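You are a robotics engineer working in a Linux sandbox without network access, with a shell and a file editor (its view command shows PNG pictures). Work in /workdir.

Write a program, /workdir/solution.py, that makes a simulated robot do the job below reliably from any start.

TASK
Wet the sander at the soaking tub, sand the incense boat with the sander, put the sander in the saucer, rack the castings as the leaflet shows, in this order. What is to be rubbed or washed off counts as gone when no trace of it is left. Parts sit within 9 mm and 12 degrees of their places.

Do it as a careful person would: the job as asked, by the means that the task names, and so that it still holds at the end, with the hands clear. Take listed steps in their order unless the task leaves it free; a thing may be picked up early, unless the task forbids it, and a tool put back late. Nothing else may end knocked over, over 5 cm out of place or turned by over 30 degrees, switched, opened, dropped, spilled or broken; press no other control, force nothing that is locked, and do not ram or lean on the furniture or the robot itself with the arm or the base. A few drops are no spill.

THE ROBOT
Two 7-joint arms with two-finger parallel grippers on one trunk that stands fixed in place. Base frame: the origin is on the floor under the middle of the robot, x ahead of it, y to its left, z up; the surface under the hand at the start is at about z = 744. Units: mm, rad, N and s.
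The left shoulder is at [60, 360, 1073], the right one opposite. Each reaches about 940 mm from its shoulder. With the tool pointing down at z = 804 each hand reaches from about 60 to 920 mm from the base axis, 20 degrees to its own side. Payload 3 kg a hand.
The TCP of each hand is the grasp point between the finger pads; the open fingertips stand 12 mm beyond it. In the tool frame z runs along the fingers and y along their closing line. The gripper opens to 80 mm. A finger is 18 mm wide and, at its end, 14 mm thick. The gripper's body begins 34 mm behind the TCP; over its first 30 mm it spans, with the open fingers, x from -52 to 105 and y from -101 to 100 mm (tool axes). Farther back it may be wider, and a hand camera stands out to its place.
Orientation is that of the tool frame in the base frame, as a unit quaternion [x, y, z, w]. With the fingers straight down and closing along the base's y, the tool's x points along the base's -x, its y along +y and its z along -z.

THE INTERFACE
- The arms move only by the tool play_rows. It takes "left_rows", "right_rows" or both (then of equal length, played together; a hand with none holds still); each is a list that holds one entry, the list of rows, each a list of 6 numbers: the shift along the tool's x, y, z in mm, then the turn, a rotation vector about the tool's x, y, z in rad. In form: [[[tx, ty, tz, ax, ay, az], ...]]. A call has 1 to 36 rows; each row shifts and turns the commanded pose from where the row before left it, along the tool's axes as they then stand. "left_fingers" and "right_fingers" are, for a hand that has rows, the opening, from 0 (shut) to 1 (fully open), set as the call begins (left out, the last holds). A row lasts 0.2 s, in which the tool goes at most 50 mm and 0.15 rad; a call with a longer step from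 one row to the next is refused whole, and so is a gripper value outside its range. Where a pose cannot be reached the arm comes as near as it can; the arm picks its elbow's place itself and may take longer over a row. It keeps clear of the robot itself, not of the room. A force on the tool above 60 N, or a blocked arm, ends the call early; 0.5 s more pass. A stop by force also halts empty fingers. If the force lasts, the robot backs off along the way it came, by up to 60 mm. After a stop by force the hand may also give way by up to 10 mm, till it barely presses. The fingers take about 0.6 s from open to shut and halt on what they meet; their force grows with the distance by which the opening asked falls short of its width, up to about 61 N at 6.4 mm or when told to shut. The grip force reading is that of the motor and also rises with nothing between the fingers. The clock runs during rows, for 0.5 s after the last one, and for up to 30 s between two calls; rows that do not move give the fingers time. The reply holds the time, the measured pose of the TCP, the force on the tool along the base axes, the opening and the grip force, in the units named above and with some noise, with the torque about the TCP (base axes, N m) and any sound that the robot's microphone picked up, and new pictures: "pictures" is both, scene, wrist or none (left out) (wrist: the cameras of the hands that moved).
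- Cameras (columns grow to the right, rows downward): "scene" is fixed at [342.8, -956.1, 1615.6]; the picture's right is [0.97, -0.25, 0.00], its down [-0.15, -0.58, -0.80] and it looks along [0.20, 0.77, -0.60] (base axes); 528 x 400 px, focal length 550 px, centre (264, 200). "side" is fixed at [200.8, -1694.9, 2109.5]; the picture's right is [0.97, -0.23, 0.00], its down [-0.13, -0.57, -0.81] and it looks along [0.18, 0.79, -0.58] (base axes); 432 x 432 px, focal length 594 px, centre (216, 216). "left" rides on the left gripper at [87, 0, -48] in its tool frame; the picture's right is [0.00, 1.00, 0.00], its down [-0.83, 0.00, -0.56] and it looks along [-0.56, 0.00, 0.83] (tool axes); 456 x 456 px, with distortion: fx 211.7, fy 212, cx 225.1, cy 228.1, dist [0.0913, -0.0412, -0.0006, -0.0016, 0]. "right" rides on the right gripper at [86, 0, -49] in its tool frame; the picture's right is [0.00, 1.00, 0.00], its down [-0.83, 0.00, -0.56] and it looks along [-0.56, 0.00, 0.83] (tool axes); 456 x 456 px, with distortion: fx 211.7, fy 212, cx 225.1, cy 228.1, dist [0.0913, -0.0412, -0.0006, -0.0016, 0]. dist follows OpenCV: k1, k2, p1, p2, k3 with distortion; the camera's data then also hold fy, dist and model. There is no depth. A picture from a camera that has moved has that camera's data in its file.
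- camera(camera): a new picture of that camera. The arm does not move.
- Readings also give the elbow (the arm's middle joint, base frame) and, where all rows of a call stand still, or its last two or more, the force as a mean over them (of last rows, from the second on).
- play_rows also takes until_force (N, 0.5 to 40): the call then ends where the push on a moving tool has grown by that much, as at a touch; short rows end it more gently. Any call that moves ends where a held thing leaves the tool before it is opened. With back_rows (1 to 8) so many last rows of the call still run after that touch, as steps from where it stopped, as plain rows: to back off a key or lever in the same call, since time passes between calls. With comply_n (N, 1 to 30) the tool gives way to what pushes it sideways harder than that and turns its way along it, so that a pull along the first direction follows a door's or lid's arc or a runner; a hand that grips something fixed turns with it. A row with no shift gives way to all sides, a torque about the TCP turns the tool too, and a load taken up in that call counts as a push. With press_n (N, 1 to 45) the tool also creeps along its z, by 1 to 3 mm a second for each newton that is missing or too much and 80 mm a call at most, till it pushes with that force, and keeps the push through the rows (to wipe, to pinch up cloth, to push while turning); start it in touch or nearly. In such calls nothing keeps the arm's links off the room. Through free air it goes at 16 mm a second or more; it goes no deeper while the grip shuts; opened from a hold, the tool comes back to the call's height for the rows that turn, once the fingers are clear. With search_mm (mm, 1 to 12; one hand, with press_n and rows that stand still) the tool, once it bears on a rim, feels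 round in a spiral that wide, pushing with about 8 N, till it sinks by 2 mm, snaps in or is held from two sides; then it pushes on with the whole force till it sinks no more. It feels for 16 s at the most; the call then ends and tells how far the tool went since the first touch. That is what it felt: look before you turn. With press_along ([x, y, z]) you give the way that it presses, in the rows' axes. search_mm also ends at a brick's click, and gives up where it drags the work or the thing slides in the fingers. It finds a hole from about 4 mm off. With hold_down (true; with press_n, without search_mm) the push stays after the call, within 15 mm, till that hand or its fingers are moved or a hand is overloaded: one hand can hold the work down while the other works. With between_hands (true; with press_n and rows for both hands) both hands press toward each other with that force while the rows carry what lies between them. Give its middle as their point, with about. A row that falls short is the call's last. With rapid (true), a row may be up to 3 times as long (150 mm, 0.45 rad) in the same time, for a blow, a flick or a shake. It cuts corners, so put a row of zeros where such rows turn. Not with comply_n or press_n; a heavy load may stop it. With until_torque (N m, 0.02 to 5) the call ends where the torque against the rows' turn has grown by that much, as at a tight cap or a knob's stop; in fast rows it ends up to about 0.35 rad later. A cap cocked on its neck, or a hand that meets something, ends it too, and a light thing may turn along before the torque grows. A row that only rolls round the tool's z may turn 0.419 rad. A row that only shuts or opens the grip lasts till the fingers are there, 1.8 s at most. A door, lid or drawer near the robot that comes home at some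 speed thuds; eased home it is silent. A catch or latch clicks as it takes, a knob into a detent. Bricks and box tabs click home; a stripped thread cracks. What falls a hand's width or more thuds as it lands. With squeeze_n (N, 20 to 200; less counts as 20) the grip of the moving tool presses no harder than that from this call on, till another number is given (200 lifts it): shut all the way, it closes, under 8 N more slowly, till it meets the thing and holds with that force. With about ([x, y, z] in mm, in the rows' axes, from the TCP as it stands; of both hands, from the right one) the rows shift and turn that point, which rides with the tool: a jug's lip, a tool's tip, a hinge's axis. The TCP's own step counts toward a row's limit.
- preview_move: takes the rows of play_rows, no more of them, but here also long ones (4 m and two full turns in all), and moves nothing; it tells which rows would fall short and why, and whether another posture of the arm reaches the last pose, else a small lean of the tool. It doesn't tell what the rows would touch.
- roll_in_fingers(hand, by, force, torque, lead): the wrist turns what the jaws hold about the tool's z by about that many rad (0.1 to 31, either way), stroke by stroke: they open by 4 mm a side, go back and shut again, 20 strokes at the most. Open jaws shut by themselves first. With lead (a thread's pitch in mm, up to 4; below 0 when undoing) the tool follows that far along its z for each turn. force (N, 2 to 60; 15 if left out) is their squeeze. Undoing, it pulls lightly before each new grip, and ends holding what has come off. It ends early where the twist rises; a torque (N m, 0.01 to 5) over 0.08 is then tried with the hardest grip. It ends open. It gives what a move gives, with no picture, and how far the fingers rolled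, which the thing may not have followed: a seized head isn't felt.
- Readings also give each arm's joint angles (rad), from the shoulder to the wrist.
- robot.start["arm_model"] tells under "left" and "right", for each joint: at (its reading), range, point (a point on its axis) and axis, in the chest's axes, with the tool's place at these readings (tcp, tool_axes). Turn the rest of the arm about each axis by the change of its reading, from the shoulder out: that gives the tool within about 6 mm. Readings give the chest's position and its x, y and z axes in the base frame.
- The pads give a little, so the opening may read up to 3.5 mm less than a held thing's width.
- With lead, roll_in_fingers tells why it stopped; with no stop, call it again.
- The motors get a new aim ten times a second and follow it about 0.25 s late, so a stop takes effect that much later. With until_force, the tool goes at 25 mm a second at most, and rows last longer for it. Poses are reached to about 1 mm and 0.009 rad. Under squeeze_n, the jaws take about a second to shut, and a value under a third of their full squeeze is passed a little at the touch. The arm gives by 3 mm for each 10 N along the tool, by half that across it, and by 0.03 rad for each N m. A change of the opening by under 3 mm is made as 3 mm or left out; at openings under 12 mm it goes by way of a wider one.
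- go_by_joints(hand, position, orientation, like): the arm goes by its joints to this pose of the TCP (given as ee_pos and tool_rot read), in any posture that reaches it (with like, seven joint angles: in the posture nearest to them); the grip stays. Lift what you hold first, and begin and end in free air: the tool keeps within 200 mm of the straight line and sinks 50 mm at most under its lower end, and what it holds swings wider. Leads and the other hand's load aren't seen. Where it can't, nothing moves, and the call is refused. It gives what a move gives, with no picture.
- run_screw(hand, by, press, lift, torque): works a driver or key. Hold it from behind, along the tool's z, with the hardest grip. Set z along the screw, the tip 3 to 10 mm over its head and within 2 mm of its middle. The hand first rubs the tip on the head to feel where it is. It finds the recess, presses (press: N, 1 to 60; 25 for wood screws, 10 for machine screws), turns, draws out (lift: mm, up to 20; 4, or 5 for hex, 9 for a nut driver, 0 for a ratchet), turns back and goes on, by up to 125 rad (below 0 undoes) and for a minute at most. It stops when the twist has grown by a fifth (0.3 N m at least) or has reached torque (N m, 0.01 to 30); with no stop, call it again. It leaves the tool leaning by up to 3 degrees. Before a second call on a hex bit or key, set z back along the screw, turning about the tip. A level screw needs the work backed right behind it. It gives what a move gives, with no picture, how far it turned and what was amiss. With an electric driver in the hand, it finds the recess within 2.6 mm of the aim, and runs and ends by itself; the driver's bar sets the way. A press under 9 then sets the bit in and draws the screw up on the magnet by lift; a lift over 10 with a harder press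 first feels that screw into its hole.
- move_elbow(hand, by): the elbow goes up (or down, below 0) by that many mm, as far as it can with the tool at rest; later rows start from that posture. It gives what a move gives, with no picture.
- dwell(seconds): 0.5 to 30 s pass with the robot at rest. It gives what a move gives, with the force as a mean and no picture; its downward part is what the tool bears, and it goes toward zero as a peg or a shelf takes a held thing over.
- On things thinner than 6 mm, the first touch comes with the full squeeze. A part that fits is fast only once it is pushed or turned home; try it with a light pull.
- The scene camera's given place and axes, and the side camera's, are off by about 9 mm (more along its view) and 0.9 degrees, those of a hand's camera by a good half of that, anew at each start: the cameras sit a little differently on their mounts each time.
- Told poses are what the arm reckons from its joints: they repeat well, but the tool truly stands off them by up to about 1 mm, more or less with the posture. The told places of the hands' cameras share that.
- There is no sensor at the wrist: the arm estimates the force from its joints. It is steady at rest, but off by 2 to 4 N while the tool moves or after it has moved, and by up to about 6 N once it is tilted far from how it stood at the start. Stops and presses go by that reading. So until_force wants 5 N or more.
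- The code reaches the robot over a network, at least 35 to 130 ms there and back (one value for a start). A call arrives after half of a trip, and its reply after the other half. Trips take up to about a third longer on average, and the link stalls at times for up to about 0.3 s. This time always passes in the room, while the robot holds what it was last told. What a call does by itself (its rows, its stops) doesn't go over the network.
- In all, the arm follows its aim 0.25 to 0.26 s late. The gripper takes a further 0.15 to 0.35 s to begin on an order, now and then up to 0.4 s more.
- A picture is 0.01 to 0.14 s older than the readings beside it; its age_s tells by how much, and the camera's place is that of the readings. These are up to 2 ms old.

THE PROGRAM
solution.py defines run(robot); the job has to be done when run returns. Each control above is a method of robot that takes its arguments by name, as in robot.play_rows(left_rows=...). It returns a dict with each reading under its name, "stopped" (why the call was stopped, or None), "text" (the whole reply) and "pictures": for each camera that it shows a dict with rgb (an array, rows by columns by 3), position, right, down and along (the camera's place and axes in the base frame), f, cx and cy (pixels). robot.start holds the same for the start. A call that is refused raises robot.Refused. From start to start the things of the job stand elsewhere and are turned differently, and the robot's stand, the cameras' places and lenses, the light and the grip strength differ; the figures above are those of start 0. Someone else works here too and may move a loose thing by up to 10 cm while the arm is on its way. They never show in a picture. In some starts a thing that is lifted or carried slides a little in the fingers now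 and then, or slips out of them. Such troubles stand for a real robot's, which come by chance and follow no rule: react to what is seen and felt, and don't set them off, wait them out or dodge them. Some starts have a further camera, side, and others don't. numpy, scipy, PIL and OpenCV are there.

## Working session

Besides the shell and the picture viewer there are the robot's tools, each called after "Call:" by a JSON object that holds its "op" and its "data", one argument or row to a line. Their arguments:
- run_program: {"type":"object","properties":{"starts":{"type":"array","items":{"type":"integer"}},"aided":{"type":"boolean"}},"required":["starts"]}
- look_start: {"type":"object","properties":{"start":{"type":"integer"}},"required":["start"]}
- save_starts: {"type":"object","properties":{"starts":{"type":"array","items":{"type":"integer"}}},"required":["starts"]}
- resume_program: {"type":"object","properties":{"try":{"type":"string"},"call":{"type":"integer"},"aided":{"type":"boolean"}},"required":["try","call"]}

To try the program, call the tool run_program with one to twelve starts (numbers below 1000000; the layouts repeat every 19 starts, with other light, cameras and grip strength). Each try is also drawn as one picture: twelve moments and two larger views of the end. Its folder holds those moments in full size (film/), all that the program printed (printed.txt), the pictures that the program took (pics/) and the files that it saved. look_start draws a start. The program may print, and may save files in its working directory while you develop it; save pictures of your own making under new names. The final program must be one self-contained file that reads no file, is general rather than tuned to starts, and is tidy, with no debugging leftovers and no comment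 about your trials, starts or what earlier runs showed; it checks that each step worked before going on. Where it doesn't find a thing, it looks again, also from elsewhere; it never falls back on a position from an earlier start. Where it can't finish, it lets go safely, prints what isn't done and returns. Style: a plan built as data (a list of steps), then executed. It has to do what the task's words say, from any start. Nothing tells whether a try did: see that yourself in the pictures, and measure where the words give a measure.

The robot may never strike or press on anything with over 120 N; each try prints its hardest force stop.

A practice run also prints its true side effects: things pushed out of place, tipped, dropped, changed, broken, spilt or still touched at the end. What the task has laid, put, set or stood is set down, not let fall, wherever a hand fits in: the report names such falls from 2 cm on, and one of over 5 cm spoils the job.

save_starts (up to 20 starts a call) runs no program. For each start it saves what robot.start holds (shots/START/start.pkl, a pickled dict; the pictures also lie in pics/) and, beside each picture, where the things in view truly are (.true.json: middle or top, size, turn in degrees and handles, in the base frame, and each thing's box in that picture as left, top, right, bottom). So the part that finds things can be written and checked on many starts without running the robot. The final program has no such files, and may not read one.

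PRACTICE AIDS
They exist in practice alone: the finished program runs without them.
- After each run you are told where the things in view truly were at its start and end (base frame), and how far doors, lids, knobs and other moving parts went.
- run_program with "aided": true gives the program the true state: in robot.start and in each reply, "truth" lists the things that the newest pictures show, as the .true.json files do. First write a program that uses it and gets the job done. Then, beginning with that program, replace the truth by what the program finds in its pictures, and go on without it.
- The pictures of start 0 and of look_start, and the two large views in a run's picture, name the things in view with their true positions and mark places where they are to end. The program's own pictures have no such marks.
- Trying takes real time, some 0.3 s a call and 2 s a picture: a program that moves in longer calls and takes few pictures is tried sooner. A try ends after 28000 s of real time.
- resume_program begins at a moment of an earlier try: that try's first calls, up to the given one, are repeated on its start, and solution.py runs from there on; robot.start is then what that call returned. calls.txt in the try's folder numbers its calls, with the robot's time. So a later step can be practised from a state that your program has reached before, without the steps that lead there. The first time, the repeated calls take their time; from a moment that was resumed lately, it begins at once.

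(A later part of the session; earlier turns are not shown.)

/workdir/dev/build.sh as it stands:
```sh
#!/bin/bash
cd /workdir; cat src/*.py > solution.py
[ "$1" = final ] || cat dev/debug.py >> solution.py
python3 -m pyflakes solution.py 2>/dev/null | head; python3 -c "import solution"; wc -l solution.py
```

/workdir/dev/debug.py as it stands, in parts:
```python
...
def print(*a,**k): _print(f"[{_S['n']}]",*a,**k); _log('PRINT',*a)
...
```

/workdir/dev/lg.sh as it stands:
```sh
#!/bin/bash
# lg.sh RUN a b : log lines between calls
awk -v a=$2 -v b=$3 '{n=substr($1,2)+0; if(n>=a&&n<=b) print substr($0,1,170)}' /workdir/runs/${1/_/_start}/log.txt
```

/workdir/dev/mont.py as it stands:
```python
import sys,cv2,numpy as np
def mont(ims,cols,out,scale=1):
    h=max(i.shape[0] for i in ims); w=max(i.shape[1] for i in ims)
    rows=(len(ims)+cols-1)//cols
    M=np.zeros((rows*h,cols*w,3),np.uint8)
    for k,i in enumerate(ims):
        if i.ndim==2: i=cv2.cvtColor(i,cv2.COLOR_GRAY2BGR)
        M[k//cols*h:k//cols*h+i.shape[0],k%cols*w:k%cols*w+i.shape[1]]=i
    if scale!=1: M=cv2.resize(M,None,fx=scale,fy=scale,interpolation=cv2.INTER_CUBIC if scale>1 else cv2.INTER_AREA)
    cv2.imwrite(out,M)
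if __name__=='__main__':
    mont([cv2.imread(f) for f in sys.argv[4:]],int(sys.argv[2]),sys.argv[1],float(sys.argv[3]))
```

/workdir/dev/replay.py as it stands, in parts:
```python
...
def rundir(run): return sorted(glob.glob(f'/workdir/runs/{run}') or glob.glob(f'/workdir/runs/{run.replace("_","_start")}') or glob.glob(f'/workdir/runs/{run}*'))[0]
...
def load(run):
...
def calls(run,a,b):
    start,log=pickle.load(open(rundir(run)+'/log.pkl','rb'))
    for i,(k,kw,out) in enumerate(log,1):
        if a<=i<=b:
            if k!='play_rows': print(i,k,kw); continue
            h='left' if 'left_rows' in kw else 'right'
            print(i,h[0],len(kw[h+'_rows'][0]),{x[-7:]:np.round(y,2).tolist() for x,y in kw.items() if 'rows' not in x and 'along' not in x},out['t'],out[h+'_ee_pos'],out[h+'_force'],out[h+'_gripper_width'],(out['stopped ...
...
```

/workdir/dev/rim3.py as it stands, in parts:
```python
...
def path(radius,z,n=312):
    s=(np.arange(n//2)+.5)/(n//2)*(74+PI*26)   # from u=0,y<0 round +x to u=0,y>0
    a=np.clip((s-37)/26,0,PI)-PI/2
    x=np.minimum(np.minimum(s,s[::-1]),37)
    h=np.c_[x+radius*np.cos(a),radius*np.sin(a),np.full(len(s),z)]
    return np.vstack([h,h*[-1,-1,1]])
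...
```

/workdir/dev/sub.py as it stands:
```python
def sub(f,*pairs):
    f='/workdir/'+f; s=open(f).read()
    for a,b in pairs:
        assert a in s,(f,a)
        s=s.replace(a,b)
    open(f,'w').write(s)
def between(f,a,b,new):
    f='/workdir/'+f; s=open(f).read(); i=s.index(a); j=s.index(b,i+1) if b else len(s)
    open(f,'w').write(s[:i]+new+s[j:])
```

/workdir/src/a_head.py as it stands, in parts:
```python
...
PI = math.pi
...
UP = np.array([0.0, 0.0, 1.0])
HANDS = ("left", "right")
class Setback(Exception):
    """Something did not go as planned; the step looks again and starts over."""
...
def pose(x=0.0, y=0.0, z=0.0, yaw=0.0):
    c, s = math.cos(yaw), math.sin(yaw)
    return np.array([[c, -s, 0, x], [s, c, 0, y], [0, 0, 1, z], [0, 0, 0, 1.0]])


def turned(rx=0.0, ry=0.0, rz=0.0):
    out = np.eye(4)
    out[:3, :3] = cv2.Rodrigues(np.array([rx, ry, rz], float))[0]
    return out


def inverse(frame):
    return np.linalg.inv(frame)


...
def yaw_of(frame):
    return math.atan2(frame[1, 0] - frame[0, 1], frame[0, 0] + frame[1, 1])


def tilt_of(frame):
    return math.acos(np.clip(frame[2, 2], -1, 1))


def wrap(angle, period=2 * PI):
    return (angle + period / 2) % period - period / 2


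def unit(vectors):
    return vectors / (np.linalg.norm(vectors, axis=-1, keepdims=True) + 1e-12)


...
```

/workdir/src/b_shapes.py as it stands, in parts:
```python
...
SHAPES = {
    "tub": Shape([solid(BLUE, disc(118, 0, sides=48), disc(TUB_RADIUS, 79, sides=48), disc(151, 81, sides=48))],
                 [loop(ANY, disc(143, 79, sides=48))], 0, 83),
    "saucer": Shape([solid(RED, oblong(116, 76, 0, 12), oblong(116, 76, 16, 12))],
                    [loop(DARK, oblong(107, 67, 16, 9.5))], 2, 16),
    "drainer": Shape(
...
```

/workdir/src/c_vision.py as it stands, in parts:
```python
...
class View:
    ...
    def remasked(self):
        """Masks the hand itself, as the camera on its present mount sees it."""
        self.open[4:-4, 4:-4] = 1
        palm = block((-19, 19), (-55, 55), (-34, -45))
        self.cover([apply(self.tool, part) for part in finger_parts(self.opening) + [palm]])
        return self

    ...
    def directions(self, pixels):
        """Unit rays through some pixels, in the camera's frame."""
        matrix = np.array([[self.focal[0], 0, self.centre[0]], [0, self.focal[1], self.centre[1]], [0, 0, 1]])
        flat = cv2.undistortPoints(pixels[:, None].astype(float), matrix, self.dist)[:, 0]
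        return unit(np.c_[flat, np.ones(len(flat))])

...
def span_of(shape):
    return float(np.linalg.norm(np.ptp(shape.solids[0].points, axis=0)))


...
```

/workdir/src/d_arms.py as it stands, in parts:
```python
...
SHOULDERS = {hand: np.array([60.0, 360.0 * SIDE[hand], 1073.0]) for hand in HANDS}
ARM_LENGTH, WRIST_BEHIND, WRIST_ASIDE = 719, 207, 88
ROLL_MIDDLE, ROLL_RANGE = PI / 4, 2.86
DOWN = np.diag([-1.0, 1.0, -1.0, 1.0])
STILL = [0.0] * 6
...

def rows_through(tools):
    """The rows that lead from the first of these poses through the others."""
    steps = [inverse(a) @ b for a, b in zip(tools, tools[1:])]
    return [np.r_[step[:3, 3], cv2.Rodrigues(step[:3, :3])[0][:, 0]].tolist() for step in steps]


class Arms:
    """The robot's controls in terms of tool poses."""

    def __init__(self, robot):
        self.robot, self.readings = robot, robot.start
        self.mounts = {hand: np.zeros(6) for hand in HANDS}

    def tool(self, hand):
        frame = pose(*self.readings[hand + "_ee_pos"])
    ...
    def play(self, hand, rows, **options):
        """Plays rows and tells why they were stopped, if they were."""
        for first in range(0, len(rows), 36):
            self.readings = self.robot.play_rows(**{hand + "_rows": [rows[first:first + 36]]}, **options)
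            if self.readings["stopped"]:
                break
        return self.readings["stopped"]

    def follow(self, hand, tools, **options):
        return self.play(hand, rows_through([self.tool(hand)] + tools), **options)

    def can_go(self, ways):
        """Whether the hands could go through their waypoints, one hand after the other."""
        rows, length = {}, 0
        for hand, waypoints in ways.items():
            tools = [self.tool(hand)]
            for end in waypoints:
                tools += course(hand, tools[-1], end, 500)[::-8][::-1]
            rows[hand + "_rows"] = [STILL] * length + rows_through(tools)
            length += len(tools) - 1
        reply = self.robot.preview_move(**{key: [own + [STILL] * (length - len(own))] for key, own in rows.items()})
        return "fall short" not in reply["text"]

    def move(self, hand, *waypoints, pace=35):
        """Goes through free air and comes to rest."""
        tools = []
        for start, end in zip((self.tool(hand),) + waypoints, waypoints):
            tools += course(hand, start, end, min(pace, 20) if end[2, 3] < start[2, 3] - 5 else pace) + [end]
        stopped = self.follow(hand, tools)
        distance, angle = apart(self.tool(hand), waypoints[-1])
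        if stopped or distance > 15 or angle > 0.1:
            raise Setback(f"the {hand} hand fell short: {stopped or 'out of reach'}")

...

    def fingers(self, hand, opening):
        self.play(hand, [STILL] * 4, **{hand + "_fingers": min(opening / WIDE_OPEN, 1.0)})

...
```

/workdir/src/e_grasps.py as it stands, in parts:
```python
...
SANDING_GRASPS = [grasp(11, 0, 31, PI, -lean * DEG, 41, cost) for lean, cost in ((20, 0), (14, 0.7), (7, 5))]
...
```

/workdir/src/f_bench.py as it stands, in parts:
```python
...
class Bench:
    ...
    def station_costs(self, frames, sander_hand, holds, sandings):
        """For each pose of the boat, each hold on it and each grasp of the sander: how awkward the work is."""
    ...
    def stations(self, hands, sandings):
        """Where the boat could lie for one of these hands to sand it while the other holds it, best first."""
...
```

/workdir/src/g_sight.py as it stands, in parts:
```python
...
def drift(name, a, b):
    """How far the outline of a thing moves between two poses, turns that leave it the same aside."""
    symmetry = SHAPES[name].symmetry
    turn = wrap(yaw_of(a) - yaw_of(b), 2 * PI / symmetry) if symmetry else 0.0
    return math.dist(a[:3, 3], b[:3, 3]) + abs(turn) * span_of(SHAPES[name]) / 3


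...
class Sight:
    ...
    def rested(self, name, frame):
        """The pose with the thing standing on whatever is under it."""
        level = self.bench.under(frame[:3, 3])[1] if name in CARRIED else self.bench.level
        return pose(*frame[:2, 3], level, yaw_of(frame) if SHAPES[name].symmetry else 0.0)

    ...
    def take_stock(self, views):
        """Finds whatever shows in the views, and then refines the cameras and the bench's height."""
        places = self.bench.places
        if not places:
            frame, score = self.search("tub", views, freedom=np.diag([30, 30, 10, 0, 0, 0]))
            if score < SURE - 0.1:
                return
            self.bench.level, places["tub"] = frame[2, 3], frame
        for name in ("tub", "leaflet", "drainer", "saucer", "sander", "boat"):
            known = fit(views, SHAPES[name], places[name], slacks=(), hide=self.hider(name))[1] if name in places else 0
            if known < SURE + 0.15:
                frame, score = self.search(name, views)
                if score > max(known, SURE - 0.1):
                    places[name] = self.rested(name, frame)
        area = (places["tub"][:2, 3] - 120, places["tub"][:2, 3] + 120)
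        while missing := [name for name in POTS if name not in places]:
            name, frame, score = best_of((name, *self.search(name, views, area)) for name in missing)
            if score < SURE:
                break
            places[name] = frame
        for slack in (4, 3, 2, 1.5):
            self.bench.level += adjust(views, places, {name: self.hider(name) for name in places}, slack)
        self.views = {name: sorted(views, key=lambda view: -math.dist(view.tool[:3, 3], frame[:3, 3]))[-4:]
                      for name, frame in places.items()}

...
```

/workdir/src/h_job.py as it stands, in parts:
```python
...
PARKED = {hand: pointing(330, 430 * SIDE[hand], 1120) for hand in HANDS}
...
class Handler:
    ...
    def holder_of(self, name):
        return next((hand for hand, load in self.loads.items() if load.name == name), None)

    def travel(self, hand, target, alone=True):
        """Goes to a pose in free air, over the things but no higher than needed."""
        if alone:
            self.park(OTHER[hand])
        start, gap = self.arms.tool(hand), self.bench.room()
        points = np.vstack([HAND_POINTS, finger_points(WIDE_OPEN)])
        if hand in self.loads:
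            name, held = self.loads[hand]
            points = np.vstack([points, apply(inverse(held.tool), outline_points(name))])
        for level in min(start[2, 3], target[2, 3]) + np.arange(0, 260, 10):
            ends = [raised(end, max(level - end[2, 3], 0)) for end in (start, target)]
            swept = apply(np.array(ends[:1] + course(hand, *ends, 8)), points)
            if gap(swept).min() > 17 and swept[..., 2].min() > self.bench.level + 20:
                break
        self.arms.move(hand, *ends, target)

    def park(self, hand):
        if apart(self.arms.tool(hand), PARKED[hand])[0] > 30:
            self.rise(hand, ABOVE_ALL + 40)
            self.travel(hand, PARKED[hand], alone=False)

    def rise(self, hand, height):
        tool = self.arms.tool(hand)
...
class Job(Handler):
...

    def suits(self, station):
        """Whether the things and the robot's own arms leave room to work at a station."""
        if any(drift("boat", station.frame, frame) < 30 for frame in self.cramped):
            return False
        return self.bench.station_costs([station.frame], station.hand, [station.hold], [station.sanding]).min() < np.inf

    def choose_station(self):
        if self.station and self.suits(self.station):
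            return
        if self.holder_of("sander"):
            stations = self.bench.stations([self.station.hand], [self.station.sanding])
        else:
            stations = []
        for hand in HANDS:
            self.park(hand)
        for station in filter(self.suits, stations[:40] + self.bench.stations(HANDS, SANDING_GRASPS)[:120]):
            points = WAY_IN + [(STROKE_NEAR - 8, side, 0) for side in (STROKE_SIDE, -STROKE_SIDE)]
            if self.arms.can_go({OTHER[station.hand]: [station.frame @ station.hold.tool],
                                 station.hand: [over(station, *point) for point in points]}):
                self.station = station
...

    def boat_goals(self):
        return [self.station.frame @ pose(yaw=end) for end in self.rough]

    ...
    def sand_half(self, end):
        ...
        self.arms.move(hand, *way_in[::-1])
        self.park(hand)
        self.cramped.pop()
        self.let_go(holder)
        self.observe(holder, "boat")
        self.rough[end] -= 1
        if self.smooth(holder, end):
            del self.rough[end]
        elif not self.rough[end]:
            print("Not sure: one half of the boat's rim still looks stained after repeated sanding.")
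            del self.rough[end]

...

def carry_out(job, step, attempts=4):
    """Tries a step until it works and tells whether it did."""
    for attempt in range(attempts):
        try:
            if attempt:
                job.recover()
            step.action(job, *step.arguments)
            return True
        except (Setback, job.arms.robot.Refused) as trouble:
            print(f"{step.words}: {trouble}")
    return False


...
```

```bash
cd /workdir && cat > dev/t11.py <<'E'
from replay import *
def pairs_of(views):
    sift = cv2.SIFT_create(contrastThreshold=0.015); found=[]
    for k,view in enumerate(views):
        keys, codes = sift.detectAndCompute(cv2.cvtColor(view.rgb, cv2.COLOR_RGB2GRAY), view.open)
        found.append((k,view, view.directions(np.array([k.pt for k in keys]) - 0.25), codes))
    P=[(a.told, b.told, ra[m.queryIdx], rb[m.trainIdx],10*i+j)
             for (i,a, ra, ca), (j,b, rb, cb) in itertools.combinations(found, 2)
             for m, second in cv2.BFMatcher().knnMatch(ca, cb, k=2)
             if m.distance < 0.75 * second.distance and ra[m.queryIdx] @ rb[m.trainIdx] < 0.9995]
    return [np.array(x) for x in zip(*P)]
if __name__=='__main__':
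    D=pickle.load(open('dev/pairs.pkl','rb')) if os.path.exists('dev/pairs.pkl') else {}
    for run in sys.argv[1:]:
        V,C,log=load(run); d=rundir(run)
        idx=[int(l.split()[0]) for l in open(d+'/calls.txt') if l.strip().endswith('camera')][:10]
        for own in ([V[i] for i in idx[:5]],[V[i] for i in idx[5:]]):
            true=own[0].mount.copy(); own[0].mount[:]=0; [v.remasked() for v in own]
            D[run,own[0].hand]=(pairs_of(own),true)
    pickle.dump(D,open('dev/pairs.pkl','wb'))
E
python3 dev/t11.py 018_0 018_2 018_5 019_1 019_3 019_4 019_6 019_7 019_8 010_10; cat > dev/t12.py <<'E'
from lib import *
D=pickle.load(open('dev/pairs.pkl','rb'))
def mk(P):
    told_a,told_b,rays_a,rays_b,_=P
    def misses(mount):
        error = pose(*mount[:3]) @ turned(*mount[3:] / 1000)
        a, b = told_a @ error, told_b @ error
        r, s = np.einsum("nij,nj->ni", a[:, :3, :3], rays_a), np.einsum("nij,nj->ni", b[:, :3, :3], rays_b)
        m, n = np.cross(b[:, :3, 3] - a[:, :3, 3], r), np.cross(b[:, :3, 3] - a[:, :3, 3], s)
        return 212 * (m * s).sum(1) / np.sqrt((m * m).sum(1) + (n * n).sum(1) + 1e-9)
    return misses
def old(f):
    mount=np.zeros(6)
    for scale in (6,2,.5): mount=least_squares(lambda m:np.r_[f(m),m/40],mount,loss='cauchy',f_scale=scale).x
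    return mount
cost=lambda f,m:np.log1p((f(m)/.5)**2).sum()
if __name__=='__main__':
  for k,(P,t) in D.items():
    f=mk(P); m=old(f)
    print(k,len(P[0]),(abs(f(t))<1).sum(),(abs(f(m))<1).sum(),round(cost(f,t)),round(cost(f,m)),t,(m-t).round(1),[int(((abs(f(t))<1)&(P[4]==c)).sum()) for c in np.unique(P[4])])
E
python3 dev/t12.py
```

```text
('018_0', 'right') 404 187 193 1637 1617 [ 3.6  3.8 -9.1  9.2  2.5  1.1] [-0.9 -0.1  4.2 -1.5  3.4 -6.5] [26, 49, 13, 15, 27, 4, 8, 5, 21, 19]
('018_0', 'left') 652 351 355 2329 2322 [2.5 7.9 8.3 9.1 5.1 2.9] [ 0.2  0.6 -0.2  2.1  1.2 -3.7] [29, 46, 46, 67, 48, 20, 10, 18, 33, 34]
('018_2', 'right') 354 132 133 1814 1810 [-0.6  4.1  2.9 -5.6  0.5 -0. ] [-0.2  0.9 -1.5  1.4  1.9 -2.6] [13, 28, 22, 14, 24, 7, 5, 3, 11, 5]
('018_2', 'left') 519 264 265 2004 1997 [3.4 3.6 0.6 2.4 5.7 4. ] [ 0.3 -0.3  1.4  0.4 -1.2  1.1] [16, 52, 32, 46, 28, 17, 7, 12, 31, 23]
('018_5', 'right') 496 175 173 2333 2330 [-4.1  0.6 -1.  -3.1  0.7 -0.6] [ 0.5 -0.5  0.2  0.3 -1.6 -0.5] [24, 37, 18, 10, 31, 5, 12, 7, 18, 13]
('018_5', 'left') 593 319 324 2174 2109 [-7.5  0.3  3.2  5.  -3.3  1.5] [ 0.2  0.9  2.4  4.2  0.3 -7.2] [30, 49, 40, 50, 46, 17, 15, 15, 32, 25]
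('019_1', 'right') 611 279 277 2572 2569 [ 4.4  1.5 -2.8  0.5  6.2  6. ] [-0.2 -0.1  1.   0.  -0.1 -0.2] [35, 22, 54, 25, 22, 36, 17, 16, 35, 17]
('019_1', 'left') 603 254 255 2823 2815 [ 0.5 -1.2  6.1  6.3  2.6  6.1] [ 0.7 -1.   0.4 -3.1 -1.8  0.9] [20, 29, 41, 23, 32, 31, 12, 18, 35, 13]
('019_3', 'right') 510 263 263 1845 1843 [ 0.9  4.3  0.4 -7.2 -6.2 -6.2] [ 0.1 -1.2  1.1 -0.8 -1.   1.4] [47, 51, 39, 25, 29, 13, 5, 1, 33, 20]
('019_3', 'left') 531 296 296 1868 1862 [ 4.9  1.9 -1.9 -2.6 -0.6 -1.6] [-1.4  0.9  1.4  1.8  1.6  1.1] [30, 83, 35, 51, 30, 11, 4, 7, 37, 8]
('019_4', 'right') 672 346 346 2658 2627 [-2.9 -1.7  9.8  9.9  6.9  3.6] [-0.5 -0.4 -1.4 -2.8  0.6 -1.6] [58, 33, 55, 16, 33, 53, 15, 24, 27, 32]
('019_4', 'left') 357 121 119 1808 1797 [ 1.8  4.2  8.4 -0.9 -6.5 -2.4] [-0.1 -0.7  3.4 -2.6 -3.9 11.1] [16, 26, 14, 8, 17, 10, 6, 6, 17, 1]
('019_6', 'right') 372 108 111 1993 1983 [-0.6  0.   9.2  5.9  9.2  6.1] [ 2.3 -2.2  3.2 -0.9 -4.8 -0.2] [23, 24, 8, 10, 9, 7, 7, 5, 8, 7]
('019_6', 'left') 672 337 338 2462 2455 [ -2.4  -2.2   5.5 -16.7   4.6  -8.7] [-0.3  1.1 -0.8  1.8  1.2  0. ] [23, 47, 52, 62, 36, 21, 17, 17, 34, 28]
('019_7', 'right') 475 224 225 1977 1955 [ 0.7  3.6 -7.2 -9.7  8.2  4.4] [ 0.2 -2.3  0.4 -5.2 -1.7  0.1] [39, 15, 26, 12, 31, 21, 28, 11, 23, 18]
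('019_7', 'left') 465 167 125 2340 2433 [-1.5  2.3  8.3 -0.8  3.4  3.5] [-16.1   9.6 -12.5   2.7  20.4  21.9] [21, 39, 29, 22, 13, 18, 8, 0, 10, 7]
('019_8', 'right') 526 263 266 1962 1952 [ 1.6  0.5 -1.4  0.2  2.6 -9.4] [ 0.7  0.6 -0.4 -0.1 -2.   3.4] [35, 45, 39, 17, 42, 17, 5, 8, 29, 26]
('019_8', 'left') 567 266 268 2269 2255 [-2.2 -0.5 -3.5  0.4  0.2 -0.8] [-2.1  2.2 -0.5  2.   2.   4.7] [28, 94, 26, 41, 30, 6, 4, 5, 30, 2]
('010_10', 'right') 473 223 225 1836 1830 [ 2.  -1.3 -6.2  4.2  0.8 -2.7] [-0.6 -0.3  0.4 -0.6  0.1  3.7] [27, 41, 22, 14, 42, 18, 10, 16, 19, 14]
('010_10', 'left') 731 433 433 2274 2270 [ 1.  -2.9  8.5 -1.8 -5.4 -5.4] [ 0.3  0.1  0.5  1.1  0.1 -2. ] [30, 40, 56, 74, 70, 52, 20, 27, 35, 29]
```

```bash
cd /workdir && cat > dev/t13.py <<'E'
from t12 import *
for k,(P,t) in D.items():
    f=mk(P); g=lambda m:np.r_[f(m),m/40]; t0=time.time(); R=[]
    for s in np.vstack([np.zeros(6),8*np.eye(6),-8*np.eye(6)]):
        r=least_squares(g,least_squares(g,s,loss='cauchy',f_scale=1.5).x,loss='cauchy',f_scale=.5); R.append(r)
    b=min(R,key=lambda r:r.cost)
    print(k,(b.x-t).round(1),sum(r.cost<b.cost+.5 for r in R),round(time.time()-t0,1))
E
python3 dev/t13.py; echo == 4; dev/lg.sh 019_4 150 166;  dev/lg.sh 019_4 260 290; python3 dev/replay.py 019_4 266 268; python3 dev/replay.py 019_7 116 117;  python3 dev/replay.py 019_7 159 160; python3 dev/replay.py 019_7 226 227; cat dev/pics.py
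```

```text
('018_0', 'right') [-0.9 -0.1  4.2 -1.5  3.4 -6.5] 13 0.3
('018_0', 'left') [ 0.2  0.6 -0.2  2.1  1.2 -3.7] 13 0.3
('018_2', 'right') [-0.2  0.9 -1.5  1.4  1.9 -2.6] 13 0.2
('018_2', 'left') [ 0.3 -0.3  1.4  0.4 -1.2  1.1] 13 0.2
('018_5', 'right') [ 0.5 -0.5  0.2  0.3 -1.6 -0.5] 13 0.4
('018_5', 'left') [ 0.2  0.9  2.4  4.2  0.3 -7.2] 13 0.2
('019_1', 'right') [-0.2 -0.1  1.   0.  -0.1 -0.2] 13 0.4
('019_1', 'left') [ 0.7 -1.   0.4 -3.1 -1.8  0.9] 13 0.2
('019_3', 'right') [ 0.1 -1.2  1.1 -0.8 -1.   1.4] 13 0.4
('019_3', 'left') [-1.4  0.9  1.4  1.8  1.6  1.1] 12 0.2
('019_4', 'right') [-0.5 -0.4 -1.4 -2.8  0.6 -1.6] 13 0.2
('019_4', 'left') [-0.1 -0.7  3.4 -2.6 -3.9 11.1] 13 0.5
('019_6', 'right') [ 2.3 -2.2  3.2 -0.9 -4.8 -0.2] 13 0.3
('019_6', 'left') [-0.3  1.1 -0.8  1.8  1.2  0. ] 13 0.3
('019_7', 'right') [ 0.2 -2.3  0.4 -5.2 -1.7  0.1] 13 0.5
('019_7', 'left') [ 0.2 -0.   0.3 -1.6 -0.8  2.1] 13 0.3
('019_8', 'right') [ 0.7  0.6 -0.4 -0.1 -2.   3.4] 13 0.3
('019_8', 'left') [-2.1  2.2 -0.5  2.   2.   4.7] 13 0.3
('010_10', 'right') [-0.6 -0.3  0.4 -0.6  0.1  3.7] 13 0.4
('010_10', 'left') [ 0.3  0.1  0.5  1.1  0.1 -2. ] 13 0.3
== 4
[154 t410]   confirm boat True (467.6,-318.7,745.6,90) 0.88 err [0.6, 0.3, 0.6] 0.4 tilt 0
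[158 t419] STOP stopped in row 1 (left hand): the held thing left the tool; the commanded pose is now the measured one
[158 t419] PRINT sand the incense boat: the left hand did not close on the boat as it should
[163 t427] sand half 3
[163 t427] take left boat w56 z-2 l-26
[165 t429]     search boat (470.3,-201.5,745.6,85) 0.71
[165 t429]   confirm boat True (470.3,-201.5,745.6,85) 0.71 err [1.3, 2.5, 0.6] -0.4 tilt 0
[165 t429]   took False 80.0
[165 t429] sanded 3
[165 t429] take left boat w56 z1 l0
[261 t679]   confirm boat True (555.3,-404.5,758.6,-108) 0.94 err [0.3, -0.5, 0.6] -0.2 tilt 0
[261 t679] take right taper pot w50 z-9 l0
[263 t687]   confirm taper pot True (678.2,79.5,749.6,0) 0.83 err [0.2, -0.5, 0.6] 0.0 tilt 180
[267 t695]   took True 50.0
[267 t695] set down right (652.0,-391.0,763.6,-40)
[268 t698] STOP stopped in row 9 (right hand): the held thing left the tool; the commanded pose is now the measured one
[268 t698] PRINT rack a taper pot: the right hand fell short: stopped in row 9 (right hand): the held thing left the tool; the commanded pose is now the measured one
[274 t707] take right taper pot w50 z6 l-20
[276 t712]     search second taper pot (669.2,-48.9,749.6,-175) 0.65
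[276 t712]   confirm second taper pot True (669.2,-48.9,749.6,0) 0.63 err [0.2, -0.9, 0.6] 0.0 tilt 180
[276 t712] PRINT rack a taper pot: the second taper pot is not where it was
[283 t721] take right taper pot w50 z6 l-20
[285 t724]     search taper pot (604.2,23.2,749.6,-158) 0.29
[285 t724]   confirm taper pot False (669.2,-73.7,749.6,0) 0.06 err [0.2, -25.7, 0.6] 0.0 tilt 180
[287 t728]     search taper pot (773.2,-183.5,745.6,-3) 0.27
[287 t728]   confirm taper pot False (669.2,-73.7,749.6,0) 0.01 err [0.2, -25.7, 0.6] 0.0 tilt 180
[289 t732]     search taper pot (577.1,53.5,749.6,-20) 0.28
[289 t732]   confirm taper pot False (669.2,-73.7,749.6,0) 0.01 err [0.2, -25.7, 0.6] 0.0 tilt 180
266 r 12 {'l_force': 6} 693.4 [678.6, 79.5, 809.0] [-0.4, -0.4, -2.4] 72.0   
267 r 4 {'fingers': 0.0} 695.4 [678.6, 79.1, 808.8] [-0.8, 0.6, -1.7] 50.0   
268 r 21 {} 697.7 [670.0, -73.8, 909.3] [-0.1, 0.1, -1.3] 6.0 stopped in row 9 (right hand): the held thing left the tool; the commanded pose is now the ['heard: thud'] 
116 r 4 {'fingers': 0.0} 352.3 [613.1, -165.9, 781.4] [-1.6, -0.9, 0.7] 40.1   
117 r 16 {} 353.6 [612.8, -165.8, 861.2] [-1.0, 0.4, 0.1] 0.0 stopped in row 4 (right hand): the held thing left the tool; the commanded pose is now the  
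159 l 4 {'fingers': 0.0} 441.4 [596.9, -191.3, 771.9] [-2.3, -0.3, -1.4] 54.2   
160 l 8 {} 443.1 [544.5, -171.9, 801.8] [-1.7, -0.4, -1.1] 0.0 stopped in row 4 (left hand): the held thing left the tool; the commanded pose is now the   
226 l 4 {'fingers': 0.0} 596.3 [511.2, -159.5, 770.7] [-0.6, -0.4, -0.5] 54.2   
227 l 12 {} 598.5 [546.4, -184.5, 800.3] [-2.2, -0.3, -1.4] 31.7 stopped in row 9 (left hand): the held thing left the tool; the commanded pose is now the   
from replay import *
# pics.py cols run:call ...
ims=[]
for a in sys.argv[2:]:
    run,cs=a.split(':')
    for c in cs.split(','):
        im=cv2.imread(picfile(rundir(run),int(c))); cv2.putText(im,f'{run} {c}',(5,448),0,0.6,(0,0,255),1); ims.append(im)
mont(ims,int(sys.argv[1]),'view/m2.png')
```

```bash
cd /workdir && python3 - <<'E'
import sys; sys.path.insert(0,'dev')
from sub import *
between('src/c_vision.py','''    mount = np.zeros(6)
    for scale''','''

# ---------------------------------------------------------------- outlines''','''    def settled(start):
        rough = least_squares(misses, start, loss="cauchy", f_scale=1.5)
        return least_squares(misses, rough.x, loss="cauchy", f_scale=0.5)

    return min(map(settled, np.vstack([8 * np.eye(6), -8 * np.eye(6)])), key=lambda result: result.cost).x
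''')
E
python3 dev/pics.py 3 019_4:276,287,289 && python3 - <<'E'
import sys; sys.path.insert(0,'/workdir/dev')
from replay import *
V,C,log=load('019_4'); print([t for t in V[287].truth if 'taper' in t['name']])
for r,i in (('019_4',268),('019_7',117),('019_7',160),('019_7',227)):
    log=load(r)[2]; kw=log[i-1][1]; print(r,[np.round(x[:3]).astype(int).tolist() for x in list(kw.values())[0][0][:9]], log[i-1][2]['stopped'][:20], round(log[i-1][2]['t']-log[i-2][2]['t'],1))
E
```

```text
[{'name': 'taper pot', 'centre': [669.0, -48.0, 783.0], 'size': [50.0, 49.0, 68.0], 'yaw': 79.0, 'tilt': 180, 'foot_top_z': [749.0, 817.0]}, {'name': 'taper pot', 'centre': [691.0, 13.0, 774.0], 'size': [50.0, 49.0, 68.0], 'yaw': 168.0, 'tilt': 90, 'foot_top_z': [745.0, 803.0]}]
019_4 [[0, 0, -33], [0, 0, -33], [0, 0, -33], [0, 0, 0], [25, -22, 0], [24, -24, 0], [23, -25, 0], [22, -26, 0], [20, -27, 0]] stopped in row 9 (ri 2.3
019_7 [[-6, 0, -26], [-6, 0, -26], [-6, 0, -26], [0, 0, 0], [3, 32, -6], [2, 33, -6], [1, 33, -6], [0, 33, -5], [-1, 33, -5]] stopped in row 4 (ri 1.3
019_7 [[0, 0, -30], [0, 0, 0], [17, -25, 0], [17, -25, 0], [17, -25, 0], [0, 0, 0], [0, 0, 0], [0, 0, 0]] stopped in row 4 (le 1.7
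019_7 [[0, 0, -30], [0, 0, 0], [-6, 4, 0], [-5, 5, 0], [-4, 5, 0], [-4, 6, 0], [-3, 6, 0], [-2, 7, 0], [-2, 7, 0]] stopped in row 9 (le 2.2
```

View /workdir/view/m2.png

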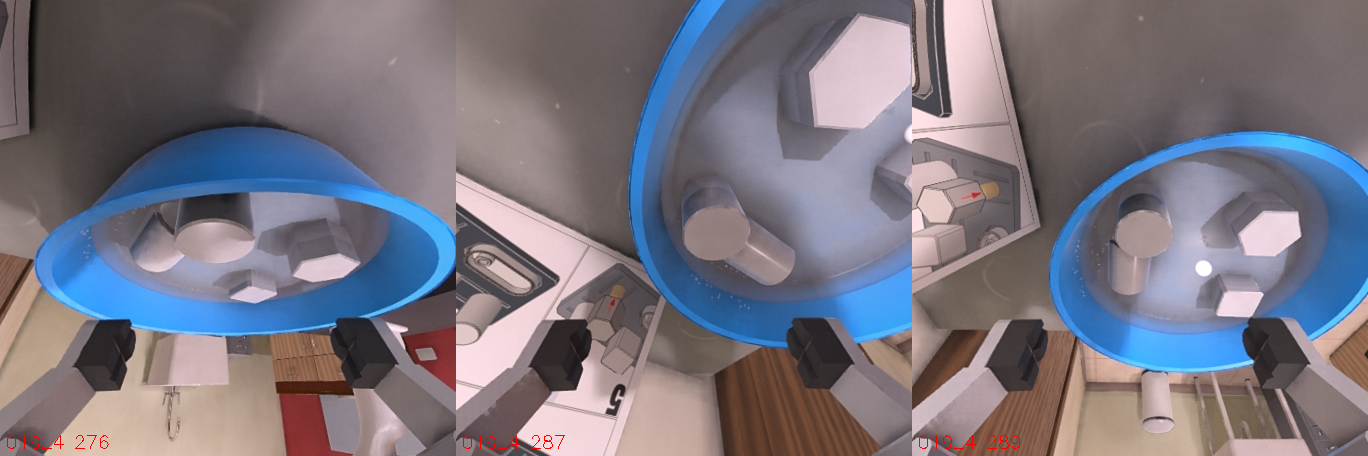

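```bash
cd /workdir && python3 - <<'E'
import sys; sys.path.insert(0,'dev')
from sub import *
between('src/d_arms.py','    def can_go(','    def move(','')
between('src/d_arms.py','def rows_through(','class Arms','')
sub('src/d_arms.py',
('''        return self.play(hand, rows_through([self.tool(hand)] + tools), **options)
''','''        steps = [inverse(a) @ b for a, b in zip([self.tool(hand)] + tools, tools)]
        rows = [np.r_[step[:3, 3], cv2.Rodrigues(step[:3, :3])[0][:, 0]].tolist() for step in steps]
        return self.play(hand, rows, **options)
'''),
('''    def fingers(''','''    def lift_elbow(self, hand):
        """Brings the elbow back up if it has swung out to one side."""
        tool = self.tool(hand)
        wrist = tool[:3, 3] - WRIST_BEHIND * tool[:3, 2] - SHOULDERS[hand]
        elbow = self.readings[hand + "_elbow"] - SHOULDERS[hand]
        if unit(np.cross(wrist, elbow)) @ unit(np.cross(wrist, UP)) < math.cos(0.3):
            self.readings = self.robot.move_elbow(hand=hand, by=300)

    def unwind(self, hand):
        """Changes the arm's posture, in free air, if its upper joints have wound up against each other."""
        if abs(self.readings[hand + "_joint angles"][2]) > 1:
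            self.readings = self.robot.go_by_joints(hand=hand, position=self.readings[hand + "_ee_pos"],
                                                    orientation=self.readings[hand + "_tool_rot"], like=EASY_JOINTS)

    def fingers('''),
('''DOWN = np.diag''','''EASY_JOINTS = [0, -0.9, 0, 2.7, 0, 1.35, 0]
DOWN = np.diag'''))
sub('src/h_job.py',
('''        self.arms.move(hand, *ends, target)
''','''        self.arms.move(hand, *ends, target, pace=20 if hand in self.loads else 35)
        self.arms.lift_elbow(hand)
'''),
('''            self.travel(hand, PARKED[hand], alone=False)
''','''            self.travel(hand, PARKED[hand], alone=False)
            self.arms.unwind(hand)
'''),
('elif not self.rough[end]:','elif self.rough[end] <= 0:'),('attempts=4','attempts=8'))
between('src/h_job.py','    def suits(','    def boat_goals','''    def suits(self, station):
        """Whether there is room to work at a station."""
        if any(drift("boat", station.frame, frame) < 30 for frame in self.cramped):
            return False
        return self.bench.station_costs([station.frame], station.hand, [station.hold], [station.sanding]).min() < np.inf

    def choose_station(self):
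        """Keeps the station if it still suits, else the grasp on the sander if that is possible."""
        def candidates():
            if self.station:
                yield self.station
            if self.holder_of("sander"):
                yield from self.bench.stations([self.station.hand], [self.station.sanding])
            yield from self.bench.stations(HANDS, SANDING_GRASPS)
            raise Setback("there is no room to sand the boat")

        self.station = next(filter(self.suits, candidates()))

''')
sub('src/g_sight.py',
('''        self.views = {name: sorted(''','''        places.update({name: self.rested(name, frame) for name, frame in places.items()})
        self.views = {name: sorted('''),
('''    symmetry = SHAPES[name].symmetry
    turn = wrap(yaw_of(a) - yaw_of(b), 2 * PI / symmetry) if symmetry else 0.0
    return math.dist(a[:3, 3], b[:3, 3]) + abs(turn) * span_of(SHAPES[name]) / 3
''','''    symmetry, change = SHAPES[name].symmetry, inverse(a) @ b
    turn = wrap(yaw_of(change), 2 * PI / symmetry) if symmetry else 0.0
    return np.linalg.norm(change[:3, 3]) + math.hypot(turn, tilt_of(change)) * span_of(SHAPES[name]) / 3
'''))
E
dev/build.sh
```

```text
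1535 solution.py
```

Call:
{"op": "run_program", "data": {
  "starts": [1,6,7,8,9,11,12,13],
  "aided": true
}}

```text
start 1: the program ran to its end; ended at 1002 s after 402 calls; force stops 0; side effects: none; picture: runs/022_start1/film.png
truly, at the start (base frame, mm): sander middle [493.0, -41.0, 764.0], turned 56.0 degrees; soaking tub middle [569.0, 205.0, 786.0], turned 92.0 degrees; incense boat middle [624.0, -93.0, 754.0], turned -26.0 degrees; saucer top [479.0, -272.0, 748.0], turned 89.0 degrees; peg drainer middle [668.0, -370.0, 780.0], turned 2.0 degrees; taper pot middle [632.0, 155.0, 782.0], turned 92.0 degrees; taper pot middle [619.0, 267.0, 782.0], turned 92.0 degrees; cube pot middle [507.0, 254.0, 770.0], turned 92.0 degrees; six-sided pot middle [520.0, 142.0, 775.0], turned 92.0 degrees; saucer middle [479.0, -272.0, 752.0], turned -91.0 degrees; liner flask middle [616.0, -552.0, 798.0], turned -88.0 degrees; soap pump middle [707.0, -590.0, 806.0], turned -88.0 degrees; pump stand middle [717.0, -589.0, 783.0], turned -88.0 degrees; dispenser sleeve middle [618.0, -637.0, 787.0], turned -88.0 degrees; soap holder middle [513.0, -615.0, 756.0], turned -88.0 degrees; drainer leaflet middle [862.0, -39.0, 877.0], turned -85.0 degrees
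truly, at the end (base frame, mm): sander middle [479.0, -273.0, 768.0], turned 89.0 degrees; soaking tub middle [569.0, 205.0, 786.0], turned 92.0 degrees; incense boat middle [625.0, -414.0, 767.0], turned 2.0 degrees; saucer top [479.0, -272.0, 748.0], turned 89.0 degrees; peg drainer middle [668.0, -370.0, 780.0], turned 2.0 degrees; taper pot middle [756.0, -321.0, 796.0], turned 3.0 degrees; taper pot middle [579.0, -326.0, 796.0], turned 94.0 degrees; cube pot middle [667.0, -323.0, 784.0], turned 91.0 degrees; six-sided pot middle [758.0, -409.0, 789.0], turned 122.0 degrees; saucer middle [479.0, -272.0, 752.0], turned -91.0 degrees; soap holder middle [513.0, -615.0, 756.0], turned -88.0 degrees
[42] lay the boat ready: the right hand fell short: stopped in row 12 (right hand): the held thing left the tool; the commanded pose is now the measured one
[99] sand the incense boat: the strokes were cut short: stopped in row 2 (left hand): the arm was blocked (arm near the other arm); the commanded pose is now the measured one
[204] sand the incense boat: the left hand fell short: stopped in row 6 (left hand): the held thing left the tool; the commanded pose is now the measured one
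[402] The job is done.

start 6: the program ran to its end; ended at 887 s after 344 calls; force stops 0; side effects: none; picture: runs/022_start6/film.png
truly, at the start (base frame, mm): sander middle [595.0, 23.0, 769.0], turned 112.0 degrees; soaking tub middle [540.0, 289.0, 790.0], turned 99.0 degrees; incense boat middle [724.0, 54.0, 759.0], turned -98.0 degrees; saucer top [548.0, -144.0, 752.0], turned 101.0 degrees; peg drainer middle [727.0, -172.0, 785.0], turned -75.0 degrees; taper pot middle [609.0, 247.0, 787.0], turned 99.0 degrees; taper pot middle [582.0, 357.0, 787.0], turned 99.0 degrees; cube pot middle [472.0, 330.0, 775.0], turned 99.0 degrees; six-sided pot middle [499.0, 220.0, 780.0], turned 99.0 degrees; saucer middle [548.0, -144.0, 757.0], turned -79.0 degrees; liner flask middle [719.0, -437.0, 803.0], turned -78.0 degrees
truly, at the end (base frame, mm): sander middle [549.0, -145.0, 773.0], turned 101.0 degrees; soaking tub middle [540.0, 289.0, 790.0], turned 99.0 degrees; incense boat middle [675.0, -140.0, 772.0], turned -75.0 degrees; saucer top [548.0, -144.0, 752.0], turned 101.0 degrees; peg drainer middle [727.0, -172.0, 785.0], turned -75.0 degrees; taper pot middle [749.0, -74.0, 801.0], turned 69.0 degrees; taper pot middle [795.0, -244.0, 801.0], turned 68.0 degrees; cube pot middle [773.0, -160.0, 789.0], turned 15.0 degrees; six-sided pot middle [709.0, -266.0, 794.0], turned 45.0 degrees
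[344] The job is done.

start 7: the program ran to its end; ended at 1184 s after 457 calls; force stops 0; side effects: none; picture: runs/022_start7/film.png
truly, at the start (base frame, mm): sander middle [624.0, -167.0, 770.0], turned 178.0 degrees; soaking tub middle [591.0, 129.0, 791.0], turned 91.0 degrees; incense boat middle [561.0, -72.0, 760.0], turned -176.0 degrees; saucer top [487.0, -340.0, 753.0], turned 80.0 degrees; peg drainer middle [656.0, -405.0, 786.0], turned -88.0 degrees; taper pot middle [653.0, 78.0, 788.0], turned 91.0 degrees; taper pot middle [642.0, 191.0, 788.0], turned 91.0 degrees; cube pot middle [529.0, 180.0, 776.0], turned 91.0 degrees; six-sided pot middle [540.0, 67.0, 781.0], turned 91.0 degrees; saucer middle [487.0, -340.0, 758.0], turned -100.0 degrees
truly, at the end (base frame, mm): sander middle [488.0, -340.0, 774.0], turned -100.0 degrees; soaking tub middle [591.0, 129.0, 791.0], turned 91.0 degrees; incense boat middle [614.0, -361.0, 773.0], turned -88.0 degrees; saucer top [487.0, -340.0, 753.0], turned 80.0 degrees; peg drainer middle [656.0, -405.0, 786.0], turned -88.0 degrees; taper pot middle [707.0, -492.0, 802.0], turned -88.0 degrees; taper pot middle [700.0, -316.0, 802.0], turned 93.0 degrees; cube pot middle [703.0, -404.0, 790.0], turned 92.0 degrees; six-sided pot middle [531.0, -147.0, 775.0], turned 18.0 degrees; saucer middle [487.0, -340.0, 758.0], turned -100.0 degrees
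[292] rack the six-sided pot: the right hand fell short: stopped in row 23 (right hand): the held thing left the tool; the commanded pose is now the measured one
[316] rack the six-sided pot: the six-sided pot is nowhere to be seen
[348] rack the six-sided pot: the six-sided pot is nowhere to be seen
[365] rack the six-sided pot: the six-sided pot is nowhere to be seen
[382] rack the six-sided pot: the six-sided pot is nowhere to be seen
[399] rack the six-sided pot: the six-sided pot is nowhere to be seen
[432] rack the six-sided pot: the six-sided pot is nowhere to be seen
[449] rack the six-sided pot: the six-sided pot is nowhere to be seen
[457] Not done: rack the six-sided pot; check that all is in its place

start 8: the program ran to its end; ended at 827 s after 330 calls; force stops 0; side effects: wet block is still touched; picture: runs/022_start8/film.png
truly, at the start (base frame, mm): sander middle [613.0, -123.0, 765.0], turned -157.0 degrees; soaking tub middle [724.0, 94.0, 786.0], turned 84.0 degrees; incense boat middle [746.0, -174.0, 755.0], turned -31.0 degrees; saucer top [595.0, -301.0, 748.0], turned 90.0 degrees; peg drainer middle [753.0, -395.0, 781.0], turned -103.0 degrees; taper pot middle [780.0, 36.0, 783.0], turned 84.0 degrees; taper pot middle [782.0, 150.0, 783.0], turned 84.0 degrees; cube pot middle [669.0, 152.0, 771.0], turned 84.0 degrees; six-sided pot middle [666.0, 39.0, 776.0], turned 84.0 degrees; saucer middle [595.0, -301.0, 753.0], turned -90.0 degrees
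truly, at the end (base frame, mm): sander middle [344.0, 433.0, 907.0], turned 180.0 degrees; soaking tub middle [724.0, 94.0, 786.0], turned 84.0 degrees; incense boat middle [627.0, -149.0, 755.0], turned 75.0 degrees; saucer top [595.0, -301.0, 748.0], turned 90.0 degrees; peg drainer middle [722.0, -437.0, 781.0], turned -104.0 degrees; taper pot middle [781.0, 36.0, 783.0], turned 84.0 degrees; taper pot middle [783.0, 149.0, 783.0], turned 84.0 degrees; cube pot middle [669.0, 152.0, 771.0], turned 84.0 degrees; six-sided pot middle [666.0, 39.0, 776.0], turned 84.0 degrees
[88] sand the incense boat: the strokes were cut short: out of reach
[185] sand the incense boat: the drainer is not where it was
[258] put the sander in the saucer: no hand can bring the sander to its place
[263] put the sander in the saucer: no hand can bring the sander to its place
[267] put the sander in the saucer: no hand can bring the sander to its place
[271] put the sander in the saucer: no hand can bring the sander to its place
[275] put the sander in the saucer: no hand can bring the sander to its place
[279] put the sander in the saucer: no hand can bring the sander to its place
[283] put the sander in the saucer: no hand can bring the sander to its place
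[287] put the sander in the saucer: no hand can bring the sander to its place
[295] draw the hands back: the left hand fell short: out of reach
[300] draw the hands back: the left hand fell short: out of reach
[305] draw the hands back: the left hand fell short: out of reach
[310] draw the hands back: the left hand fell short: out of reach
[315] draw the hands back: the left hand fell short: out of reach
[320] draw the hands back: the left hand fell short: out of reach
[325] draw the hands back: the left hand fell short: out of reach
[330] draw the hands back: the left hand fell short: out of reach
[330] Not done: put the sander in the saucer; rack the incense boat; rack a taper pot; rack the other taper pot; rack the cube pot; rack the six-sided pot; check that all is in its place

start 9: the program ran to its end; ended at 221 s after 91 calls; force stops 0; side effects: none; picture: runs/022_start9/film.png
truly, at the start (base frame, mm): sander middle [582.0, -214.0, 761.0], turned -21.0 degrees; soaking tub middle [686.0, 30.0, 783.0], turned 87.0 degrees; incense boat middle [737.0, -295.0, 751.0], turned -3.0 degrees; saucer top [536.0, -358.0, 745.0], turned 87.0 degrees; peg drainer middle [703.0, -482.0, 777.0], turned -97.0 degrees; taper pot middle [744.0, -24.0, 779.0], turned 87.0 degrees; taper pot middle [741.0, 89.0, 779.0], turned 87.0 degrees; cube pot middle [628.0, 85.0, 767.0], turned 87.0 degrees; six-sided pot middle [631.0, -28.0, 772.0], turned 87.0 degrees; saucer middle [536.0, -358.0, 749.0], turned -93.0 degrees
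truly, at the end (base frame, mm): sander middle [624.0, -213.0, 761.0], turned -150.0 degrees; soaking tub middle [686.0, 30.0, 783.0], turned 87.0 degrees; incense boat middle [737.0, -295.0, 751.0], turned -3.0 degrees; saucer top [536.0, -358.0, 745.0], turned 87.0 degrees; peg drainer middle [703.0, -482.0, 777.0], turned -97.0 degrees; taper pot middle [744.0, -24.0, 779.0], turned 87.0 degrees; taper pot middle [741.0, 89.0, 779.0], turned 87.0 degrees; cube pot middle [628.0, 85.0, 767.0], turned 87.0 degrees; six-sided pot middle [631.0, -28.0, 772.0], turned 87.0 degrees; saucer middle [536.0, -358.0, 749.0], turned -93.0 degrees
[49] sand the incense boat: no hand can bring the boat to its place
[54] sand the incense boat: no hand can bring the boat to its place
[58] sand the incense boat: no hand can bring the boat to its place
[62] sand the incense boat: no hand can bring the boat to its place
[66] sand the incense boat: no hand can bring the boat to its place
[70] sand the incense boat: no hand can bring the boat to its place
[74] sand the incense boat: no hand can bring the boat to its place
[78] sand the incense boat: no hand can bring the boat to its place
[91] Not done: sand the incense boat; put the sander in the saucer; rack the incense boat; rack a taper pot; rack the other taper pot; rack the cube pot; rack the six-sided pot; check that all is in its place

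start 11: the program ran to its end; ended at 836 s after 308 calls; force stops 0; side effects: none; picture: runs/022_start11/film.png
truly, at the start (base frame, mm): sander middle [508.0, -144.0, 762.0], turned 38.0 degrees; soaking tub middle [613.0, 164.0, 783.0], turned 88.0 degrees; incense boat middle [685.0, -87.0, 752.0], turned 162.0 degrees; saucer top [508.0, -269.0, 745.0], turned 96.0 degrees; peg drainer middle [665.0, -338.0, 778.0], turned 89.0 degrees; taper pot middle [672.0, 110.0, 780.0], turned 88.0 degrees; taper pot middle [667.0, 223.0, 780.0], turned 88.0 degrees; cube pot middle [554.0, 218.0, 768.0], turned 88.0 degrees; six-sided pot middle [558.0, 105.0, 773.0], turned 88.0 degrees; liner flask middle [630.0, -587.0, 796.0], turned -92.0 degrees; saucer middle [508.0, -269.0, 750.0], turned -84.0 degrees; soap pump middle [719.0, -631.0, 804.0], turned -92.0 degrees
truly, at the end (base frame, mm): sander middle [509.0, -269.0, 766.0], turned 97.0 degrees; soaking tub middle [613.0, 164.0, 783.0], turned 88.0 degrees; incense boat middle [706.0, -383.0, 765.0], turned 89.0 degrees; saucer top [508.0, -269.0, 745.0], turned 96.0 degrees; peg drainer middle [665.0, -338.0, 778.0], turned 89.0 degrees; taper pot middle [620.0, -249.0, 794.0], turned 19.0 degrees; taper pot middle [617.0, -426.0, 794.0], turned -4.0 degrees; cube pot middle [618.0, -337.0, 782.0], turned 89.0 degrees; six-sided pot middle [709.0, -251.0, 787.0], turned 31.0 degrees; saucer middle [508.0, -269.0, 750.0], turned -84.0 degrees
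[308] The job is done.

start 12: the program ran to its end; ended at 978 s after 394 calls; force stops 0; side effects: none; picture: runs/022_start12/film.png
truly, at the start (base frame, mm): sander middle [565.0, 59.0, 763.0], turned 154.0 degrees; soaking tub middle [577.0, 409.0, 784.0], turned 105.0 degrees; incense boat middle [683.0, 198.0, 753.0], turned 0.0 degrees; saucer top [589.0, -70.0, 746.0], turned 91.0 degrees; peg drainer middle [783.0, -74.0, 779.0], turned -84.0 degrees; taper pot middle [650.0, 375.0, 781.0], turned 105.0 degrees; taper pot middle [611.0, 481.0, 781.0], turned 105.0 degrees; cube pot middle [505.0, 443.0, 769.0], turned 105.0 degrees; six-sided pot middle [543.0, 336.0, 774.0], turned 105.0 degrees; saucer middle [589.0, -70.0, 751.0], turned -89.0 degrees; liner flask middle [797.0, -318.0, 797.0], turned -75.0 degrees; soap pump middle [894.0, -333.0, 805.0], turned -75.0 degrees; soap holder middle [711.0, -403.0, 755.0], turned -75.0 degrees
truly, at the end (base frame, mm): sander middle [590.0, -69.0, 767.0], turned 91.0 degrees; soaking tub middle [577.0, 409.0, 784.0], turned 105.0 degrees; incense boat middle [737.0, -34.0, 766.0], turned -84.0 degrees; saucer top [589.0, -70.0, 746.0], turned 91.0 degrees; peg drainer middle [783.0, -74.0, 779.0], turned -84.0 degrees; taper pot middle [839.0, -156.0, 795.0], turned 44.0 degrees; taper pot middle [821.0, 17.0, 795.0], turned -1.0 degrees; cube pot middle [830.0, -69.0, 783.0], turned 96.0 degrees; six-sided pot middle [751.0, -166.0, 788.0], turned 156.0 degrees
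[60] wet the sander at the soaking tub: the left hand did not close on the sander as it should
[394] The job is done.

start 13: the program ran to its end; ended at 225 s after 90 calls; force stops 0; side effects: none; picture: runs/022_start13/film.png
truly, at the start (base frame, mm): sander middle [532.0, -185.0, 759.0], turned 79.0 degrees; soaking tub middle [661.0, 46.0, 781.0], turned 82.0 degrees; incense boat middle [656.0, -191.0, 749.0], turned 163.0 degrees; saucer top [471.0, -323.0, 743.0], turned -109.0 degrees; peg drainer middle [612.0, -432.0, 775.0], turned -101.0 degrees; taper pot middle [714.0, -13.0, 777.0], turned 82.0 degrees; taper pot middle [720.0, 100.0, 777.0], turned 82.0 degrees; cube pot middle [607.0, 105.0, 765.0], turned 82.0 degrees; six-sided pot middle [601.0, -8.0, 770.0], turned 82.0 degrees; saucer middle [471.0, -323.0, 747.0], turned 71.0 degrees
truly, at the end (base frame, mm): sander middle [511.0, -188.0, 759.0], turned 90.0 degrees; soaking tub middle [661.0, 46.0, 781.0], turned 82.0 degrees; incense boat middle [656.0, -191.0, 749.0], turned 163.0 degrees; saucer top [471.0, -323.0, 743.0], turned -109.0 degrees; peg drainer middle [683.0, -426.0, 775.0], turned -101.0 degrees; taper pot middle [715.0, -14.0, 777.0], turned 82.0 degrees; taper pot middle [720.0, 99.0, 777.0], turned 82.0 degrees; cube pot middle [607.0, 105.0, 765.0], turned 82.0 degrees; six-sided pot middle [601.0, -8.0, 770.0], turned 82.0 degrees; saucer middle [471.0, -323.0, 747.0], turned 71.0 degrees
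[47] sand the incense boat: no hand can bring the boat to its place
[52] sand the incense boat: no hand can bring the boat to its place
[56] sand the incense boat: no hand can bring the boat to its place
[60] sand the incense boat: no hand can bring the boat to its place
[64] sand the incense boat: no hand can bring the boat to its place
[68] sand the incense boat: no hand can bring the boat to its place
[72] sand the incense boat: no hand can bring the boat to its place
[76] sand the incense boat: no hand can bring the boat to its place
[90] Not done: sand the incense boat; put the sander in the saucer; rack the incense boat; rack a taper pot; rack the other taper pot; rack the cube pot; rack the six-sided pot; check that all is in its place
```

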